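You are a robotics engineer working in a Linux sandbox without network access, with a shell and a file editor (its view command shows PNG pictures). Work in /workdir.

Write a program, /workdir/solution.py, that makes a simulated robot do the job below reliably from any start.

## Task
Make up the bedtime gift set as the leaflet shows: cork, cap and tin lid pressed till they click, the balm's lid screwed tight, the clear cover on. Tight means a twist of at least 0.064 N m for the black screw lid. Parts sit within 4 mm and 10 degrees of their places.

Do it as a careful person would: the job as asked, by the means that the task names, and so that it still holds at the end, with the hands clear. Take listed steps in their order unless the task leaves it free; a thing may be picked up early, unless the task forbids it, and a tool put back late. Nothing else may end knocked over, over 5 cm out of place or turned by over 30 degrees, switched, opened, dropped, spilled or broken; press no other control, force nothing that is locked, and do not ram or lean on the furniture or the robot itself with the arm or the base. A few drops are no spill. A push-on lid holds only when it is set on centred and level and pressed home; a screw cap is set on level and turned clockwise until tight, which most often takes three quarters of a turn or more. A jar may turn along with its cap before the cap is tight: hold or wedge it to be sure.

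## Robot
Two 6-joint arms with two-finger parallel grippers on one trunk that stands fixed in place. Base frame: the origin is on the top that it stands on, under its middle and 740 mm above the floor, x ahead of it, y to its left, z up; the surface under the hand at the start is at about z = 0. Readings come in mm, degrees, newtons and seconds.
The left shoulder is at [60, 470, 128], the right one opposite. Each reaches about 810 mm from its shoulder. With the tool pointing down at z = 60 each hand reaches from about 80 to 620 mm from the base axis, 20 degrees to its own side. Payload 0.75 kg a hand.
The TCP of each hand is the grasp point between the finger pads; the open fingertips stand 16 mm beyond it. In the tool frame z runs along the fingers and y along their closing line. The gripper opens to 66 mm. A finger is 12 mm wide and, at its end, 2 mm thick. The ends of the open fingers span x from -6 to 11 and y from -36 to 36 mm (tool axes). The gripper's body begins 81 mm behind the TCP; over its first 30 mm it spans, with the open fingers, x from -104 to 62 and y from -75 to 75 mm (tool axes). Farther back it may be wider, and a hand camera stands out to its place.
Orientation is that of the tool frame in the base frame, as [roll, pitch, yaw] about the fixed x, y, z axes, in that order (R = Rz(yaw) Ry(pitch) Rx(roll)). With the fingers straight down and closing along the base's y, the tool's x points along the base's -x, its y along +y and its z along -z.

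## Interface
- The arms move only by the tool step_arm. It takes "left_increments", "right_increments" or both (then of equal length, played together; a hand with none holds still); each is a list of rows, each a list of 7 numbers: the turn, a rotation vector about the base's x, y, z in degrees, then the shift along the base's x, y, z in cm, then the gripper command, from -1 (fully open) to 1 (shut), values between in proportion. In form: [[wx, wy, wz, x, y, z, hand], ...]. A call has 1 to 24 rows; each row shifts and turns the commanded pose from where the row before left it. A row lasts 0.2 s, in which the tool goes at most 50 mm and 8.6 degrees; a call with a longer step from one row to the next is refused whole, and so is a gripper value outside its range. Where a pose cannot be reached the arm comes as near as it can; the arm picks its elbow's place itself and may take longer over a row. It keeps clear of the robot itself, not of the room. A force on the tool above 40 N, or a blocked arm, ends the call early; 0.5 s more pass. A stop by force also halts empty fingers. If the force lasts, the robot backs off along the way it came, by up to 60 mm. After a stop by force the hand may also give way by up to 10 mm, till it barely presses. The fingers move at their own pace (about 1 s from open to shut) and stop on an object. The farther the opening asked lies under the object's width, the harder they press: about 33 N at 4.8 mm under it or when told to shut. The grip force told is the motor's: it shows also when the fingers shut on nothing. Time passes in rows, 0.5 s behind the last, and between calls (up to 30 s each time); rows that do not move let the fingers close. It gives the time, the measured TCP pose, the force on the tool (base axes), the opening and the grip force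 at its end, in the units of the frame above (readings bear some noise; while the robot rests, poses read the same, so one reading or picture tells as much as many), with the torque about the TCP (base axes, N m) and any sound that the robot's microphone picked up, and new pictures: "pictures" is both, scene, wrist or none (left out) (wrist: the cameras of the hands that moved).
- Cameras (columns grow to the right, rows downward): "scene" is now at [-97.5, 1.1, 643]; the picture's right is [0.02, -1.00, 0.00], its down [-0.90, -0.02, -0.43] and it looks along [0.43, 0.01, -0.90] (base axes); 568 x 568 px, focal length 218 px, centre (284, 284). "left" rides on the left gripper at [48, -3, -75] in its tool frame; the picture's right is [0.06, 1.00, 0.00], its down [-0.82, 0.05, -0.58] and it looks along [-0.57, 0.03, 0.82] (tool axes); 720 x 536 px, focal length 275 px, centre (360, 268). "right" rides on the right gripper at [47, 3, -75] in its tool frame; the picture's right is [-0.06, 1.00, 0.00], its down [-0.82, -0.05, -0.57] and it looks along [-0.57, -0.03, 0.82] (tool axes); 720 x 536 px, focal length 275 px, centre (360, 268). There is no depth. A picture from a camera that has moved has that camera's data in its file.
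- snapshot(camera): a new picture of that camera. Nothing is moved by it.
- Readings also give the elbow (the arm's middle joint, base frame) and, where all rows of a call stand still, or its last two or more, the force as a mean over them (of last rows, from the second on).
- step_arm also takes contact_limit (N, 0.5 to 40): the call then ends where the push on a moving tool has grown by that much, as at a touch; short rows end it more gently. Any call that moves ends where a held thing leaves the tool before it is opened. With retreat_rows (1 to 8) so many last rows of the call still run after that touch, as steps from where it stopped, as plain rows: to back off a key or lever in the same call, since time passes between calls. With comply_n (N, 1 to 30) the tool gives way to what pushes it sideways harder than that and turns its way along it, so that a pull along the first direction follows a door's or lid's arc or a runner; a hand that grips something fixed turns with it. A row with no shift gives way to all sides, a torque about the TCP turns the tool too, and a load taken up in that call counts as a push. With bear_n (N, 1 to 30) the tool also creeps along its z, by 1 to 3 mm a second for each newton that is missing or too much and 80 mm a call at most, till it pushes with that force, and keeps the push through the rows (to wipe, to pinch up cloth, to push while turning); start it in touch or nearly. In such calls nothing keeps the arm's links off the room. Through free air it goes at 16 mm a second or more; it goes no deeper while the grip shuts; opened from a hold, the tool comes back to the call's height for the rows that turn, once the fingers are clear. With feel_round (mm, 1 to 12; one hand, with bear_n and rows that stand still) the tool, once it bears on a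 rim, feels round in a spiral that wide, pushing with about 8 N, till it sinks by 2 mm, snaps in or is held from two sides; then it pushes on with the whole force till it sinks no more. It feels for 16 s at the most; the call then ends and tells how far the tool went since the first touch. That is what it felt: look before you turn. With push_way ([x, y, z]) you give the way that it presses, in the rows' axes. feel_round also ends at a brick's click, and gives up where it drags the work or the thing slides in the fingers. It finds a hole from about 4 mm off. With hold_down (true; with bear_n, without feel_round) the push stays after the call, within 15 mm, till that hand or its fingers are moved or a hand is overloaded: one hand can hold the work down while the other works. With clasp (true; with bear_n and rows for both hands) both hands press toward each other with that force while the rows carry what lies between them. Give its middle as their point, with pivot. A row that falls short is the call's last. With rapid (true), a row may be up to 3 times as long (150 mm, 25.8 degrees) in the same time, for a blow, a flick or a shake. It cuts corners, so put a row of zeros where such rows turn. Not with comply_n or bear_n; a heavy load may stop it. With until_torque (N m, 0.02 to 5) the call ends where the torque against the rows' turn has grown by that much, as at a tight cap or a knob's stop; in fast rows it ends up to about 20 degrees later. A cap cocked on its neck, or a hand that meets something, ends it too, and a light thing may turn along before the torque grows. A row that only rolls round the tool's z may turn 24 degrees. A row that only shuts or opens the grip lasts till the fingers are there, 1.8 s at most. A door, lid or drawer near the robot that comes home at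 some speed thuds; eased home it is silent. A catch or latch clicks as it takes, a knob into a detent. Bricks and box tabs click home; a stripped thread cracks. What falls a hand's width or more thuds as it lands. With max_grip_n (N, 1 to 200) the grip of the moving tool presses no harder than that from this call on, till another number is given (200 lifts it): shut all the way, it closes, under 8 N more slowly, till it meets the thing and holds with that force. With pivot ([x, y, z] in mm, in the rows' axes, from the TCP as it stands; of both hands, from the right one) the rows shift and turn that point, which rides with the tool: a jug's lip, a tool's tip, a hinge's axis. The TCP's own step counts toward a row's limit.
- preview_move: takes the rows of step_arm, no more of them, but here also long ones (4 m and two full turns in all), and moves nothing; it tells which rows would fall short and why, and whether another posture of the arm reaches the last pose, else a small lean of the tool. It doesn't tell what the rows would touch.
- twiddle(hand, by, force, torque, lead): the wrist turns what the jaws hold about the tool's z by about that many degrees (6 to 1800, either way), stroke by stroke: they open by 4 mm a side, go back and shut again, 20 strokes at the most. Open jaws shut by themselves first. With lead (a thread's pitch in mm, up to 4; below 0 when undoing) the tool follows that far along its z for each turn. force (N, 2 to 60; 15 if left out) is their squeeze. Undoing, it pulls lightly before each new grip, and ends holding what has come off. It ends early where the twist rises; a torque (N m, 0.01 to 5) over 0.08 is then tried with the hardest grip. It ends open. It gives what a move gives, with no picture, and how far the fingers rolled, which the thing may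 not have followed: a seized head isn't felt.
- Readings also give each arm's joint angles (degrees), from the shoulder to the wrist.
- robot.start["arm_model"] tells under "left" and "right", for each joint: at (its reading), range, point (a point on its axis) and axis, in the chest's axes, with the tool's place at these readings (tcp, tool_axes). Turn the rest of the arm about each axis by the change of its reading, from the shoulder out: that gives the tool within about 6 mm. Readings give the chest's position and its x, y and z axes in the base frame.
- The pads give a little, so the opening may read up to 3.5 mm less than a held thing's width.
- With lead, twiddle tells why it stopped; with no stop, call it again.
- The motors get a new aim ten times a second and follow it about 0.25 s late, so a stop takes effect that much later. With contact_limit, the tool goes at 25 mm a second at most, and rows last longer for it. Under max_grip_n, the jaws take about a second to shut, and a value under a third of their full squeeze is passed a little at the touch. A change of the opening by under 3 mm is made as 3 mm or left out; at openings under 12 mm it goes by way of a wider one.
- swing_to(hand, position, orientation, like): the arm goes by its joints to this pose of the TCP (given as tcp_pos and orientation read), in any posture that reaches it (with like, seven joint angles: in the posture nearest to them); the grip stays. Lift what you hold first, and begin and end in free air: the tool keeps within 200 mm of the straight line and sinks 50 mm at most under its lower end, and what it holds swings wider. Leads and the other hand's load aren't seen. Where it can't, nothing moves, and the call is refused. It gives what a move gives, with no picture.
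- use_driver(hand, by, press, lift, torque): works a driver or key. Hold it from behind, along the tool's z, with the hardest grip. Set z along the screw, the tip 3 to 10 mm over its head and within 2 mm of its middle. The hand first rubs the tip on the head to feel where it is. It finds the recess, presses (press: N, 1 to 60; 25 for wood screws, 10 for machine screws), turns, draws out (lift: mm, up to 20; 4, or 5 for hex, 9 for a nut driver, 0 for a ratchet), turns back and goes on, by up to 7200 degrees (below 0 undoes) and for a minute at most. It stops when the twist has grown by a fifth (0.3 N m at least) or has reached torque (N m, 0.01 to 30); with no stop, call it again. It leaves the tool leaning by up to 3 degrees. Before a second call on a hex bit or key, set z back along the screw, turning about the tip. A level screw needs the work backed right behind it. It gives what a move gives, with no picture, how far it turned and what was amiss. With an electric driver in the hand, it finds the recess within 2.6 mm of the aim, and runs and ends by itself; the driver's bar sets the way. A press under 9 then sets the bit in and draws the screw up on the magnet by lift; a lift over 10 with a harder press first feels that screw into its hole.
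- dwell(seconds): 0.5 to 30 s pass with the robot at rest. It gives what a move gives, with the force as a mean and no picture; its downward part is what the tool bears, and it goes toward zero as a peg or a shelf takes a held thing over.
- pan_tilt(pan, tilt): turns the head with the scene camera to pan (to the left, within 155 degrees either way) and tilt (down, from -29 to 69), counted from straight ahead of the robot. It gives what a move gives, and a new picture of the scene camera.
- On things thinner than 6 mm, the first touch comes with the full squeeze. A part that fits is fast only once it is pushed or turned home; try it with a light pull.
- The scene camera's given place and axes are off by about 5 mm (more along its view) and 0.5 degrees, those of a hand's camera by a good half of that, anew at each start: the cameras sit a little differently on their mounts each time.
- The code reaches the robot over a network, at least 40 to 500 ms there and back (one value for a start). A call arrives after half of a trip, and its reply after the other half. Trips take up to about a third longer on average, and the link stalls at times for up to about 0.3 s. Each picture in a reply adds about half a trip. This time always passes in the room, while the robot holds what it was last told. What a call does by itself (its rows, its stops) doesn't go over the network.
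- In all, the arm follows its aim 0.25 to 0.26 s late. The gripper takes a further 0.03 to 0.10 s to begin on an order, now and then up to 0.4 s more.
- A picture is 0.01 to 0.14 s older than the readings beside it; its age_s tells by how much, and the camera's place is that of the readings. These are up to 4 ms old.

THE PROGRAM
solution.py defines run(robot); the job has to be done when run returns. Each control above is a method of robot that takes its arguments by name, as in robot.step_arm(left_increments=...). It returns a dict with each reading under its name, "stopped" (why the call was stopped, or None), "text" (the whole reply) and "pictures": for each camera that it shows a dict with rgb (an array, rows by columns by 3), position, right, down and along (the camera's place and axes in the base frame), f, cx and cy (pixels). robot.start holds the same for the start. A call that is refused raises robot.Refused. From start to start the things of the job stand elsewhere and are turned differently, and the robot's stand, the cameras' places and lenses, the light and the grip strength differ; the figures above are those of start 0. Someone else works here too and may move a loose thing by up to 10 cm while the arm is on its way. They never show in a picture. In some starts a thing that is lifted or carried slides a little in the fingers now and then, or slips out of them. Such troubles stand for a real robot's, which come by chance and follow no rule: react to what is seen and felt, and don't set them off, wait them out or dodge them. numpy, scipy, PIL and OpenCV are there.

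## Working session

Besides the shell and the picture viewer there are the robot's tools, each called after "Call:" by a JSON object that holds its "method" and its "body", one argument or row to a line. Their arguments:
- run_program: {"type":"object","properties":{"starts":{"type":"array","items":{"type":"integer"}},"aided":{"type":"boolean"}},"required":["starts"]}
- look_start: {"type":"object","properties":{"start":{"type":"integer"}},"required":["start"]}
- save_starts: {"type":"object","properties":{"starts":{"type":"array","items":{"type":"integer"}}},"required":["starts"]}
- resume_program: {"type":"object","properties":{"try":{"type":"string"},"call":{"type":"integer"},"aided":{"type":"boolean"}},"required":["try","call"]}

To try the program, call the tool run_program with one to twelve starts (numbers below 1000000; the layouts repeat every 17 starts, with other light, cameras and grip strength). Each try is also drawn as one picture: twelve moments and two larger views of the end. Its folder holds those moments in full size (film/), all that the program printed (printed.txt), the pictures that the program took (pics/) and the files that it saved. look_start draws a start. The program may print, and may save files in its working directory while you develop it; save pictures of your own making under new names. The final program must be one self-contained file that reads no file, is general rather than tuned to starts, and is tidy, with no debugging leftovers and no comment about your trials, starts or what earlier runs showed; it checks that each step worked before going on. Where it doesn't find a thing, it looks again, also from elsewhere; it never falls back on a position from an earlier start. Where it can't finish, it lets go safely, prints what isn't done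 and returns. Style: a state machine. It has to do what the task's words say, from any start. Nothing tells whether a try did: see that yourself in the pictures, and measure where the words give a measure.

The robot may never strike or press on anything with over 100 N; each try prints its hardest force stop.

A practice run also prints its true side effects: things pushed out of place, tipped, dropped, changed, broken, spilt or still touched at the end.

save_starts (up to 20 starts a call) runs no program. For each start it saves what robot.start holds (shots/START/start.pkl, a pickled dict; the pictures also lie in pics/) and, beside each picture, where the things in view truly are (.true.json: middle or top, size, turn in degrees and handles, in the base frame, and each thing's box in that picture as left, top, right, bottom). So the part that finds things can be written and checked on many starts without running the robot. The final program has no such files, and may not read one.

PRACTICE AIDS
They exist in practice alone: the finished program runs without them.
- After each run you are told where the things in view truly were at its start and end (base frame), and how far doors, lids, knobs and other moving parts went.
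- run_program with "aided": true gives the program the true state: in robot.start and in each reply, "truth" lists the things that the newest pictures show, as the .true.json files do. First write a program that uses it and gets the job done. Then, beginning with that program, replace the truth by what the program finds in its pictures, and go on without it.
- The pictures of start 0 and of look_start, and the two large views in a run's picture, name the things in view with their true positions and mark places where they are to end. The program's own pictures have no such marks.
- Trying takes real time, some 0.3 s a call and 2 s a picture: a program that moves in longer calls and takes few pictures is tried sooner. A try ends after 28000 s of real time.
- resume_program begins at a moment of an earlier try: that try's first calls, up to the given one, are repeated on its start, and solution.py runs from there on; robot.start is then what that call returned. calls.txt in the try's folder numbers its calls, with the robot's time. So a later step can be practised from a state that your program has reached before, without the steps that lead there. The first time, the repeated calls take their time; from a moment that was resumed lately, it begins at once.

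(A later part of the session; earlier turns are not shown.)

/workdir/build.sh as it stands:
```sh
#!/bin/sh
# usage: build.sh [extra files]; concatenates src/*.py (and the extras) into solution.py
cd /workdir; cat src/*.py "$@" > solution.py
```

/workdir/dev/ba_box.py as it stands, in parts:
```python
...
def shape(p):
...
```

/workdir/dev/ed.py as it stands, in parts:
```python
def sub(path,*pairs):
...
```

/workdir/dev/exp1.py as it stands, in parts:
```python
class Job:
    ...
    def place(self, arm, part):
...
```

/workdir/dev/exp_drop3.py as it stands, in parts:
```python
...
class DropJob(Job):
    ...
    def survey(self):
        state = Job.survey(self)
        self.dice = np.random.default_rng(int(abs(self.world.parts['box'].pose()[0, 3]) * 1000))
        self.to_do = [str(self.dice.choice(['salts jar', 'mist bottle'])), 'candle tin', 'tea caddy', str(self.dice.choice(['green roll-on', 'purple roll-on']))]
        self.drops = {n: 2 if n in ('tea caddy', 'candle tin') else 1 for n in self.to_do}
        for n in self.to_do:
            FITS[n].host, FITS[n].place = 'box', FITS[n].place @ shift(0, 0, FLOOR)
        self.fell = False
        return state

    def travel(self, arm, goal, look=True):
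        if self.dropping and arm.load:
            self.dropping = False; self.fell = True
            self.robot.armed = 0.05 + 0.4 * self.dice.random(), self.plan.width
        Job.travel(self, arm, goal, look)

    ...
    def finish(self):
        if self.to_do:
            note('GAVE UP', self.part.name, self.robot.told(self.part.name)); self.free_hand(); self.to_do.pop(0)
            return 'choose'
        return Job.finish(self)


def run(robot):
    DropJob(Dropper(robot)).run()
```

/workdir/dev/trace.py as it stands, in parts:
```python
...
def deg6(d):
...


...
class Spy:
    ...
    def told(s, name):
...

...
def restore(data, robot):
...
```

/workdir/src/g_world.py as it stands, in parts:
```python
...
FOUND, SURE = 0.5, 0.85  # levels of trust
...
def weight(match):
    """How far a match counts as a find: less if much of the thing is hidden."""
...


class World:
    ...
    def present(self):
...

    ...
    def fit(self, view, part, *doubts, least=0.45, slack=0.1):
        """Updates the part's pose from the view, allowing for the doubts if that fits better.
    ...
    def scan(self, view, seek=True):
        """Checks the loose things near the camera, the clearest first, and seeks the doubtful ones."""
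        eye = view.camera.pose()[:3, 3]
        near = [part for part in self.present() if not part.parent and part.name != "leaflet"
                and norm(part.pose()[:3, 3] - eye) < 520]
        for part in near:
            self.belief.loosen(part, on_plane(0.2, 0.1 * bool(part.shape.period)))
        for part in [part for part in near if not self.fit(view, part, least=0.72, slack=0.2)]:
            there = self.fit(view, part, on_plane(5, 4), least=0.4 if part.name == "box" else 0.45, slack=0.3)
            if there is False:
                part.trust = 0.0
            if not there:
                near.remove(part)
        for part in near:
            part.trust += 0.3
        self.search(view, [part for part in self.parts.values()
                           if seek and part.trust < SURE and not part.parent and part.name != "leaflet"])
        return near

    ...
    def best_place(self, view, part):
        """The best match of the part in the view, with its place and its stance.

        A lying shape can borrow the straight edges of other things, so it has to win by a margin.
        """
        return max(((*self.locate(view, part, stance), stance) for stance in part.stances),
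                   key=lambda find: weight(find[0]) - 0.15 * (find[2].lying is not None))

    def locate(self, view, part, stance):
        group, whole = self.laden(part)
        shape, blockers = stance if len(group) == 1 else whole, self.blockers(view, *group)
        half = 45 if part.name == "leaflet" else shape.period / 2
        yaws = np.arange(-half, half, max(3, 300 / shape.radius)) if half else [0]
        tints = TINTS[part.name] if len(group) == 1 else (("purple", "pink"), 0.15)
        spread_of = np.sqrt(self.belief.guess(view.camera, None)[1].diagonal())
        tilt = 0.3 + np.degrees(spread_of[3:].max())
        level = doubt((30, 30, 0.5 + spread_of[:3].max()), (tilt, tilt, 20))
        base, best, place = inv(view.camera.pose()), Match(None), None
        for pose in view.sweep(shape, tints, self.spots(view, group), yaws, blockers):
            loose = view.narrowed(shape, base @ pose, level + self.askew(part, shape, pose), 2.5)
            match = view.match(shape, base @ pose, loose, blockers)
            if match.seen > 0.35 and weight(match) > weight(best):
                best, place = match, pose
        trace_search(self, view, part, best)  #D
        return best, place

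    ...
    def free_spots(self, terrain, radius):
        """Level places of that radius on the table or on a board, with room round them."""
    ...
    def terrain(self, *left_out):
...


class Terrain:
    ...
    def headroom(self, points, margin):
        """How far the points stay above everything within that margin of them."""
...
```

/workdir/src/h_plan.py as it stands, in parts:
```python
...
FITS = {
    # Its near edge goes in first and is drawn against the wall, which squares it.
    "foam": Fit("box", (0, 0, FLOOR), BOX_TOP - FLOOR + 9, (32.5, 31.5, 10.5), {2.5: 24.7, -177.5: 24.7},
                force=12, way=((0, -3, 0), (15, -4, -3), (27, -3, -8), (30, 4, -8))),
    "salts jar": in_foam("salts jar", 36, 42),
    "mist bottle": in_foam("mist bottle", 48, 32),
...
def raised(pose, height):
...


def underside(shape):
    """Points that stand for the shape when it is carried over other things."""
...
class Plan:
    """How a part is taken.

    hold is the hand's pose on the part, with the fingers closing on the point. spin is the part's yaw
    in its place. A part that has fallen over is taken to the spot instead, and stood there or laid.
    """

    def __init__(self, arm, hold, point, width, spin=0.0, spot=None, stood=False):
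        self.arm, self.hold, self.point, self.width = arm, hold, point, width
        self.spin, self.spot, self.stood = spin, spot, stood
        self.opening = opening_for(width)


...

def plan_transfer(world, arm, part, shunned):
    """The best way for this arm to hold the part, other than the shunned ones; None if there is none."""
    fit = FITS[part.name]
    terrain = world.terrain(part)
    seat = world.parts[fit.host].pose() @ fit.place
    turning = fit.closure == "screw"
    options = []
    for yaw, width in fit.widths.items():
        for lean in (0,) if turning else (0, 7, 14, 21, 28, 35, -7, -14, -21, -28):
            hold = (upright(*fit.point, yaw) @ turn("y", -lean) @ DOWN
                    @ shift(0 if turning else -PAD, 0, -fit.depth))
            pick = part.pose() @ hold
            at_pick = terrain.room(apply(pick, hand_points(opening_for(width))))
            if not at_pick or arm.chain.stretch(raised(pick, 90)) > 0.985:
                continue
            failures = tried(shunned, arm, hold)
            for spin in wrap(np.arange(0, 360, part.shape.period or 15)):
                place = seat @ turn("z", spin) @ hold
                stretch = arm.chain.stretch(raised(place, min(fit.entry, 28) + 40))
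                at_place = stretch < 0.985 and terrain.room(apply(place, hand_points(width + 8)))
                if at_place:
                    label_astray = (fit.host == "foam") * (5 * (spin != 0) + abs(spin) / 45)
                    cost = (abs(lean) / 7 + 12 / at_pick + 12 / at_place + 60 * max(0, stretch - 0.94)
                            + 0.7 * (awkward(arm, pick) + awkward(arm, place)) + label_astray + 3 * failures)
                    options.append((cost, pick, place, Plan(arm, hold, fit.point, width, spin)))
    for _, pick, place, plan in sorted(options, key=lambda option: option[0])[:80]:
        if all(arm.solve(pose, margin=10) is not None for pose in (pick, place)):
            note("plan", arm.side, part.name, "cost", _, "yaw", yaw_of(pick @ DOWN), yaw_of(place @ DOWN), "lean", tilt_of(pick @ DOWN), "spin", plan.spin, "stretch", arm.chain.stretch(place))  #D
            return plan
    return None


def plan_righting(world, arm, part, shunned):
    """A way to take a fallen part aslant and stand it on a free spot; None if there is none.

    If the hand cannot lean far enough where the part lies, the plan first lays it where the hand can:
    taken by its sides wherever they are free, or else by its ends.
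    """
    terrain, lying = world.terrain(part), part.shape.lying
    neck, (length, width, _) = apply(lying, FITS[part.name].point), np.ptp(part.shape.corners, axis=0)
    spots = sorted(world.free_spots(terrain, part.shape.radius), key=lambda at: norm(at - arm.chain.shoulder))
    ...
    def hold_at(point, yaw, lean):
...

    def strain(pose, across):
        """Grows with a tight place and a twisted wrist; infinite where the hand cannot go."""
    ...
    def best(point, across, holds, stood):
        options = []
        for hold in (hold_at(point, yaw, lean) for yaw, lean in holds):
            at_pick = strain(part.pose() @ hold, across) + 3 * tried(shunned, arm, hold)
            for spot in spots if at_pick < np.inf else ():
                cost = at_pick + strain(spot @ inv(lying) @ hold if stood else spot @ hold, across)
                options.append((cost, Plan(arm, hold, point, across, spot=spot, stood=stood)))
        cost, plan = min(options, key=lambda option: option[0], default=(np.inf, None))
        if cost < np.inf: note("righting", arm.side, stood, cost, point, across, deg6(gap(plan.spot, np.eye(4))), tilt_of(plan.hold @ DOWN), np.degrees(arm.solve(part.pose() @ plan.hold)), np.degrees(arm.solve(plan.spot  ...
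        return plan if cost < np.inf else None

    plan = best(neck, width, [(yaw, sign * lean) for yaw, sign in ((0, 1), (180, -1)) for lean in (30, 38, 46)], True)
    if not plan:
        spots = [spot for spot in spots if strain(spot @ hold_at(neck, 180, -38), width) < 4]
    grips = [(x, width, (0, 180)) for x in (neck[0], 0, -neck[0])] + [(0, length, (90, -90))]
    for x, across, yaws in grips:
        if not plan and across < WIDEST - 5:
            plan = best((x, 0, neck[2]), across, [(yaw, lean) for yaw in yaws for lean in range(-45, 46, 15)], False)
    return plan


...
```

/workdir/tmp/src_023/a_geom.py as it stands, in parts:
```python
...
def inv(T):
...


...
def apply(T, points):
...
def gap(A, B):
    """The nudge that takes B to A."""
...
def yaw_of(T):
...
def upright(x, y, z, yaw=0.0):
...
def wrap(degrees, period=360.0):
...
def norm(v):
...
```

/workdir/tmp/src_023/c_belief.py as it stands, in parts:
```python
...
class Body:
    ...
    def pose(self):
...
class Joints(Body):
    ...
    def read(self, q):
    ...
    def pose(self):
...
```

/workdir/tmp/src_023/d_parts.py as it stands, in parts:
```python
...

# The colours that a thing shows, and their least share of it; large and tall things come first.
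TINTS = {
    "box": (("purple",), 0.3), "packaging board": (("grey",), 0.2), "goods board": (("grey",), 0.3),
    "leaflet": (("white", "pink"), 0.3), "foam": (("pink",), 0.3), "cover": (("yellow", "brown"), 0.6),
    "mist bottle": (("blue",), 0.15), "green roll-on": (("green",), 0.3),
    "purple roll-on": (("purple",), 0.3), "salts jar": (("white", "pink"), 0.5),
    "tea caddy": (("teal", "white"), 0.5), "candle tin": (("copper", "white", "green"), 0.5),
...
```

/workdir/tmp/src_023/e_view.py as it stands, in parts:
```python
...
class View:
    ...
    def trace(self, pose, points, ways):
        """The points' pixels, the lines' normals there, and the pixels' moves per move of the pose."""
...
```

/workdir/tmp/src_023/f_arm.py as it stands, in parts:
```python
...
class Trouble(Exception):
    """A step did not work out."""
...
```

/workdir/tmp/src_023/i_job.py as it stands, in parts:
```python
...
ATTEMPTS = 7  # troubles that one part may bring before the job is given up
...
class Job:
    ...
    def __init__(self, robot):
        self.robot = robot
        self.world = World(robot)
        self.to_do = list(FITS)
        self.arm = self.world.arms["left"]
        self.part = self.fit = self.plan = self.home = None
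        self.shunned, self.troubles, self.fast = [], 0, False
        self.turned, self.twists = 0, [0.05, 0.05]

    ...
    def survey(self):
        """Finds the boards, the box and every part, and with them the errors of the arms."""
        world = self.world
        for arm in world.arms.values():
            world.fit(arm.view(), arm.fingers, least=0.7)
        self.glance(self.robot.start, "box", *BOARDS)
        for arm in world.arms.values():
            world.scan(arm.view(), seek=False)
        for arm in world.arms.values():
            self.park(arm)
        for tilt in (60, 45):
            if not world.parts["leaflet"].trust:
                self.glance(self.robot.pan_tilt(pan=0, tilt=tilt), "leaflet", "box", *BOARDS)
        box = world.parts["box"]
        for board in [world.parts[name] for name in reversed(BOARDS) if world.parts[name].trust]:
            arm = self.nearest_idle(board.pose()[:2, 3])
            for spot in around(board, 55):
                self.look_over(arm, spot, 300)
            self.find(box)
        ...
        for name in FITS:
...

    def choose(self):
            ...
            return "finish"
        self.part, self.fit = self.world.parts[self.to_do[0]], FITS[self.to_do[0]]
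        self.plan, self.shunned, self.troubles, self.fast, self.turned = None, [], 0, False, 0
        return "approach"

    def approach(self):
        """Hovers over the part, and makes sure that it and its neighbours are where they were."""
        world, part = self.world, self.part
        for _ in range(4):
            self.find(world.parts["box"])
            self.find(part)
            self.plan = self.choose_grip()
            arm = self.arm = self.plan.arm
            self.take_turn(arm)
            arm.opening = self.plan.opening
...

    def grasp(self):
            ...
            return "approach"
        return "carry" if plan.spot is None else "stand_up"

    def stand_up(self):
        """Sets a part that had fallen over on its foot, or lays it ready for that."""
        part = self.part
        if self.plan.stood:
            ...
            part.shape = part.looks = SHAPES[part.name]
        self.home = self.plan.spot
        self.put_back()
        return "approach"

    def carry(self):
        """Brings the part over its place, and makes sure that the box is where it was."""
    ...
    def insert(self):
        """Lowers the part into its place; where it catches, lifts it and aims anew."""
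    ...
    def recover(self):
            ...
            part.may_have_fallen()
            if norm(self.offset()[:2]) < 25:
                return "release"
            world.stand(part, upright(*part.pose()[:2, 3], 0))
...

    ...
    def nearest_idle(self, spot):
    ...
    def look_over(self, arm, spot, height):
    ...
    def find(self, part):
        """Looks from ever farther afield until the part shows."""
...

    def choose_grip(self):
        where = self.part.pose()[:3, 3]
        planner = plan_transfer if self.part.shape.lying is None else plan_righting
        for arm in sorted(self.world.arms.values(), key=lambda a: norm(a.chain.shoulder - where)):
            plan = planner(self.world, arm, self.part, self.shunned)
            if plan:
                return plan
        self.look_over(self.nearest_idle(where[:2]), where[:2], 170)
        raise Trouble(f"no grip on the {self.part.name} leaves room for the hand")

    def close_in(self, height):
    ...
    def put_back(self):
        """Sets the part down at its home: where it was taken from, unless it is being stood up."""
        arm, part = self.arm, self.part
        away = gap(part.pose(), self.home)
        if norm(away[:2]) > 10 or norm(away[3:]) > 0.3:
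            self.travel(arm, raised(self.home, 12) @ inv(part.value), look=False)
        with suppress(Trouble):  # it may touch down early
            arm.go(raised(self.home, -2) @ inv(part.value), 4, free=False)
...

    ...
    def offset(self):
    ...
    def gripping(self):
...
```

```bash
cd /workdir; python3 - <<'E'
import sys; sys.path.insert(0,'dev')
from ed import sub
sub('src/g_world.py',
('''        for part in near:
            part.trust += 0.3
''','''        for part in near:
            part.trust += 0.3 * (part.shape.lying is None)  # a fallen part may be taken end for end
'''),
('''        return max(((*self.locate(view, part, stance), stance) for stance in part.stances),
                   key=lambda find: weight(find[0]) - 0.15 * (find[2].lying is not None))
''','''        finds = [(*self.locate(view, part, stance), stance) for stance in part.stances]
        return max([find for find in finds if weight(find[0]) > FOUND] or finds,
                   key=lambda find: weight(find[0]) - 0.15 * (find[2].lying is not None))
'''),
('''        tints = TINTS[part.name] if len(group) == 1 else (("purple", "pink"), 0.15)
''','''        colours, least = TINTS[part.name] if len(group) == 1 else (("purple", "pink"), 0.15)
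        tints = (colours, least) if shape.lying is None else (colours[:1], min(least, 0.3))
'''))
sub('src/d_parts.py',
('''# The colours that a thing shows, and their least share of it; large and tall things come first.
''','''# The colours that a thing shows, that of its sides first, and their least share of it.
# Large and tall things come first.
'''))
sub('src/h_plan.py',
('''    hold is the hand's pose on the part, with the fingers closing on the point. spin is the part's yaw
    in its place. A part that has fallen over is taken to the spot instead, and stood there or laid.
    """

    def __init__(self, arm, hold, point, width, spin=0.0, spot=None, stood=False):
        self.arm, self.hold, self.point, self.width = arm, hold, point, width
''','''    hold is the hand's pose on the part, with the fingers closing on the point. spin is the part's yaw
    in its place. A part that is in the way or has fallen over is taken to the spot instead; stood tells
    that it is set back on its foot there.
    """

    def __init__(self, arm, part, hold, point, width, spin=0.0, spot=None, stood=False):
        self.arm, self.part, self.hold, self.point, self.width = arm, part, hold, point, width
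'''),
('''def plan_transfer(world, arm, part, shunned):
    """The best way for this arm to hold the part, other than the shunned ones; None if there is none."""
''','''def plan_transfer(world, arm, part, shunned, spot=None):
    """This arm's best way to bring the part to its place, or to the spot; None if there is none."""
'''),
('''    seat = world.parts[fit.host].pose() @ fit.place
    turning''','''    seat = world.parts[fit.host].pose() @ fit.place if spot is None else spot
    turning'''),
('''            for spin in wrap(np.arange(0, 360, part.shape.period or 15)):
''','''            for spin in wrap(np.arange(0, 360, part.shape.period or 15)) if spot is None else (0,):
'''),
('''options.append((cost, pick, place, Plan(arm, hold, fit.point, width, spin)))''',
 '''options.append((cost, pick, place, Plan(arm, part, hold, fit.point, width, spin, spot)))'''),
('''Plan(arm, hold, point, across, spot=spot, stood=stood)''','''Plan(arm, part, hold, point, across, spot=spot, stood=stood)'''),
('''def plan_righting(''','''def plan_clearing(world, arm, crowded, shunned):
    """A way to set one of the crowded part's neighbours farther off; None if there is none."""
    def apart(position):
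        return norm(position[:2] - crowded.pose()[:2, 3])

    near = [part for part in world.present() if part.name in FITS and part is not crowded and not part.parent
            and part.shape.lying is None and part.shape.radius < 50 and apart(part.pose()[:, 3]) < 115]
    for part in sorted(near, key=lambda p: apart(p.pose()[:, 3]) - p.shape.height / 2):
        spots = [spot for spot in world.free_spots(world.terrain(part), 40) if apart(spot) > 140]
        for spot in sorted(spots, key=lambda at: norm(at - part.pose()[:3, 3]))[:9:2]:
            plan = plan_transfer(world, arm, part, shunned, upright(*spot, yaw_of(part.pose())))
            if plan:
                return plan
    return None


def plan_righting('''))
sub('src/i_job.py',
('''        self.part, self.fit = self.world.parts[self.to_do[0]], FITS[self.to_do[0]]
        self.plan, self.shunned''','''        self.part, self.fit = self.world.parts[self.to_do[0]], FITS[self.to_do[0]]
        self.plan, self.shunned'''),
('''        world, part = self.world, self.part
        for _ in range(4):
            self.find(world.parts["box"])
            self.find(part)
            self.plan = self.choose_grip()
            arm = self.arm = self.plan.arm
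''','''        world = self.world
        for _ in range(4):
            self.find(world.parts["box"])
            self.plan = self.choose_grip(world.parts[self.to_do[0]])
            arm, part = self.arm, self.part = self.plan.arm, self.plan.part
            self.fit = FITS[part.name]
'''),
('''        return "carry" if plan.spot is None else "stand_up"

    def stand_up(self):
        """Sets a part that had fallen over on its foot, or lays it ready for that."""
''','''        return "carry" if plan.spot is None else "set_aside"

    def set_aside(self):
        """Moves a part out of the way; one that had fallen over is set on its foot, or laid ready for that."""
'''),
('''            if norm(self.offset()[:2]) < 25:
''','''            if self.plan.spot is None and norm(self.offset()[:2]) < 25:
'''),
('''    def choose_grip(self):
        where = self.part.pose()[:3, 3]
        planner = plan_transfer if self.part.shape.lying is None else plan_righting
        for arm in sorted(self.world.arms.values(), key=lambda a: norm(a.chain.shoulder - where)):
            plan = planner(self.world, arm, self.part, self.shunned)
            if plan:
                return plan
        self.look_over(self.nearest_idle(where[:2]), where[:2], 170)
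        raise Trouble(f"no grip on the {self.part.name} leaves room for the hand")
''','''    def choose_grip(self, part):
        """A plan for the part; if a closer look shows no room for the hand either, for a neighbour."""
        for last_look in (False, True):
            self.find(part)
            where = part.pose()[:3, 3]
            arms = sorted(self.world.arms.values(), key=lambda a: norm(a.chain.shoulder - where))
            planners = [plan_transfer if part.shape.lying is None else plan_righting] + [plan_clearing] * last_look
            for planner, arm in product(planners, arms):
                plan = planner(self.world, arm, part, self.shunned)
                if plan:
                    return plan
            self.look_over(arms[0], where[:2], 170)
        raise Trouble(f"no grip on the {part.name} leaves room for the hand")
'''),
('''        """Sets the part down at its home: where it was taken from, unless it is being stood up."""
        arm, part = self.arm, self.part
        away = gap(part.pose(), self.home)
        if norm(away[:2]) > 10 or norm(away[3:]) > 0.3:
            self.travel(arm, raised(self.home, 12) @ inv(part.value), look=False)
''','''        """Sets the part down at its home, or straight down if the arm cannot get there."""
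        arm, part = self.arm, self.part
        away = gap(part.pose(), self.home)
        try:
            if norm(away[:2]) > 10 or norm(away[3:]) > 0.3:
                self.travel(arm, raised(self.home, 12) @ inv(part.value), look=False)
        except Trouble:
            if not self.gripping():
                raise
            under = apply(part.pose(), underside(part.shape))
            self.home, part.trust = raised(part.pose(), -self.world.terrain(part).headroom(under, 2)), 0.0
'''))
E
sed -n 1,30p src/a_geom.py; grep -n "stand_up\|Plan(" src/*.py dev/exp_drop3.py
```

```text
from contextlib import suppress
from functools import lru_cache

import cv2
import numpy as np
from scipy.spatial import ConvexHull
from scipy.spatial.transform import Rotation


# ---------------------------------------------------------------- geometry

def rot(w):
    """Rotation matrix of a rotation vector (radians)."""
    return cv2.Rodrigues(np.asarray(w, float))[0]


def rotvec(R):
    return Rotation.from_matrix(R).as_rotvec()


def skew(v):
    return np.array([[0, -v[2], v[1]], [v[2], 0, -v[0]], [-v[1], v[0], 0]])


def frame(R=None, p=(0, 0, 0)):
    T = np.eye(4)
    if R is not None:
        T[:3, :3] = R
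    T[:3, 3] = p
    return T
src/h_plan.py:120:                    options.append((cost, pick, place, Plan(arm, part, hold, fit.point, width, spin, spot)))
src/h_plan.py:173:                options.append((cost, Plan(arm, part, hold, point, across, spot=spot, stood=stood)))
```

```bash
cd /workdir; python3 - <<'E'
import sys; sys.path.insert(0,'dev')
from ed import sub
sub('src/a_geom.py',('from functools import lru_cache\n','from functools import lru_cache\nfrom itertools import product\n'))
E
cat > tmp/rr3.py <<'E'
exec(open('/workdir/dev/off.py').read())
exec(open('/workdir/dev/trace.py').read())
exec(open('/workdir/dev/exp_drop3.py').read())
import os; os.makedirs('/tmp/fake',exist_ok=True); os.chdir('/tmp/fake')
note=lambda *a:None
def after(run,call):
    fs=sorted(glob.glob(f'/workdir/runs/{run}/state*.pkl')); f=[f for f in fs if int(f[-7:-4])>call][0]
    return restore(open(f,'rb').read(),None)
for run,call,name in (('024_start3',20,'salts jar'),('024_start4',20,'salts jar'),('024_start13',22,'salts jar'),('024_start16',38,'mist bottle'),('024_start10',84,'tea caddy'),('024_start9',20,'mist bottle'),('024_start3',66,'candle tin'),('024_start2',89,'tea caddy')):
    job=after(run,call); w=job.world; part=w.parts[name]; arm=w.arms['right']
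    print('==',run,name,deg6(gap(part.pose(),np.eye(4))),part.shape.lying is not None,round(part.trust,2))
    for k in range(6):
        t=time.time()
        plan=next(filter(None,((plan_transfer if part.shape.lying is None else plan_righting)(w,a,part,[]) for a in (arm,w.arms['left']))),None)
        if plan: print('   own plan',plan.arm.side,plan.stood); break
        plan=plan_clearing(w,arm,part,[])
        if not plan: print('   stuck'); break
        print('   move',plan.part.name,plan.part.pose()[:2,3].round(),'->',plan.spot[:3,3],round(time.time()-t,1),'s')
        plan.part.value=plan.spot
E
python3 tmp/rr3.py
```

```text
== 024_start3 salts jar [ 158.03  151.63   -2.51   -6.91   -0.1  -177.09] True 2.39
   stuck
== 024_start4 salts jar [ 411.97 -330.91   22.13   -6.21   16.46   47.68] True 0.93
   own plan right False
== 024_start13 salts jar [ 456.24 -338.92   11.7    -0.16   -2.1    -8.09] True 2.51
   move mist bottle [ 445. -375.] -> [ 395. -180.    0.] 0.7 s
   move candle tin [ 443. -291.] -> [ 305. -180.    0.] 0.6 s
   own plan right True
== 024_start16 mist bottle [ 346.   -321.84   12.41   -0.06   -0.02 -170.5 ] True 2.32
   move green roll-on [ 376. -290.] -> [ 215. -180.    0.] 0.4 s
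   move tin lid [ 309. -286.] -> [ 155. -240.    0.] 0.3 s
   move candle tin [ 441. -309.] -> [ 185. -120.    0.] 0.3 s
   move screw lid [ 299. -397.] -> [155. -30.   0.] 0.2 s
   move balm jar [ 371. -429.] -> [ 425.   30.    0.] 0.2 s
   move spray cap [ 242. -348.] -> [ 185.   60.    0.] 0.2 s
== 024_start10 tea caddy [ 373.1  -320.17   10.65   -0.01   -0.08  -64.37] True 2.49
   move mist bottle [ 394. -270.] -> [ 425. -180.    0.] 0.6 s
   move candle tin [ 431. -289.] -> [ 455. -120.    0.] 0.6 s
   own plan right False
== 024_start9 mist bottle [483.14 -35.34 -15.19   0.36   1.64 -35.74] True 2.45
   stuck
== 024_start3 candle tin [ 487.53 -174.38   -9.3     2.31   -2.     96.3 ] True 2.47
   stuck
== 024_start2 tea caddy [197.78 166.16  45.84  -1.39   0.89  90.74] True 0.87
   own plan right False
```

```bash
cd /workdir; python3 - <<'E'
import sys; sys.path.insert(0,'dev')
from ed import sub
sub('src/h_plan.py',
('''        spots = [spot for spot in spots if strain(spot @ hold_at(neck, 180, -38), width) < 4]
''','''        ease = [strain(spot @ hold_at(neck, 180, -38), width) for spot in spots]
        spots = [spot for spot, cost in zip(spots, ease) if cost < max(4, min(ease) + 1)]
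'''))
sub('src/i_job.py',
('''        self.shunned, self.troubles, self.fast = [], 0, False
''','''        self.shunned, self.troubles, self.detours, self.fast = [], 0, 0, False
'''),
('''        self.plan, self.shunned, self.troubles, self.fast, self.turned = None, [], 0, False, 0
''','''        self.plan, self.shunned, self.fast = None, [], False
        self.troubles = self.detours = self.turned = 0
'''),
('''        self.home = self.plan.spot
        self.put_back()
        return "approach"
''','''        self.home = self.plan.spot
        self.put_back()
        self.detours += 1
        return "approach" if self.detours < 2 * ATTEMPTS else "finish"
'''))
E
python3 tmp/rr3.py 2>&1 | grep -A8 start16; ./build.sh dev/trace.py dev/main.py; (time python3 dev/fake.py 3) 2>&1 | tail -5; grep -c . /tmp/fake/log.txt; grep TROUBLE /tmp/fake/log.txt | head
```

```text
== 024_start16 mist bottle [ 346.   -321.84   12.41   -0.06   -0.02 -170.5 ] True 2.32
   move green roll-on [ 376. -290.] -> [ 215. -180.    0.] 0.4 s
   move tin lid [ 309. -286.] -> [ 155. -240.    0.] 0.2 s
   move candle tin [ 441. -309.] -> [ 185. -120.    0.] 0.3 s
   move screw lid [ 299. -397.] -> [155. -30.   0.] 0.2 s
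   move balm jar [ 371. -429.] -> [ 425.   30.    0.] 0.2 s
   move spray cap [ 242. -348.] -> [ 185.   60.    0.] 0.2 s
== 024_start10 tea caddy [ 373.1  -320.17   10.65   -0.01   -0.08  -64.37] True 2.49
   move mist bottle [ 394. -270.] -> [ 425. -180.    0.] 0.6 s
3 sim 616 cpu 11 calls 289

real	0m9.555s
user	0m11.219s
sys	0m0.096s
374
```

```bash
cd /workdir; python3 - <<'E'
s=open('dev/exp_drop3.py').read()
s=s.replace("""'candle tin', 'tea caddy', str(""","""'tea caddy', str(""")
s=s.replace("0.05 + 0.4 * self.dice.random()","0.2 + 0.25 * self.dice.random()")
s=s.replace("""        if self.to_do:
            note('GAVE UP', self.part.name, self.robot.told(self.part.name))""","""        if self.to_do:
            note('GAVE UP', self.to_do[0], self.robot.told(self.to_do[0]))""")
s=s.replace("def run(robot):\n","def run(robot):\n    globals()['print'] = lambda *a: None\n")
open('dev/exp_drop3.py','w').write(s)
E
./build.sh dev/trace.py dev/exp_drop3.py; python3 -c "import ast;ast.parse(open('solution.py').read())"
```

```text
(no output)
```

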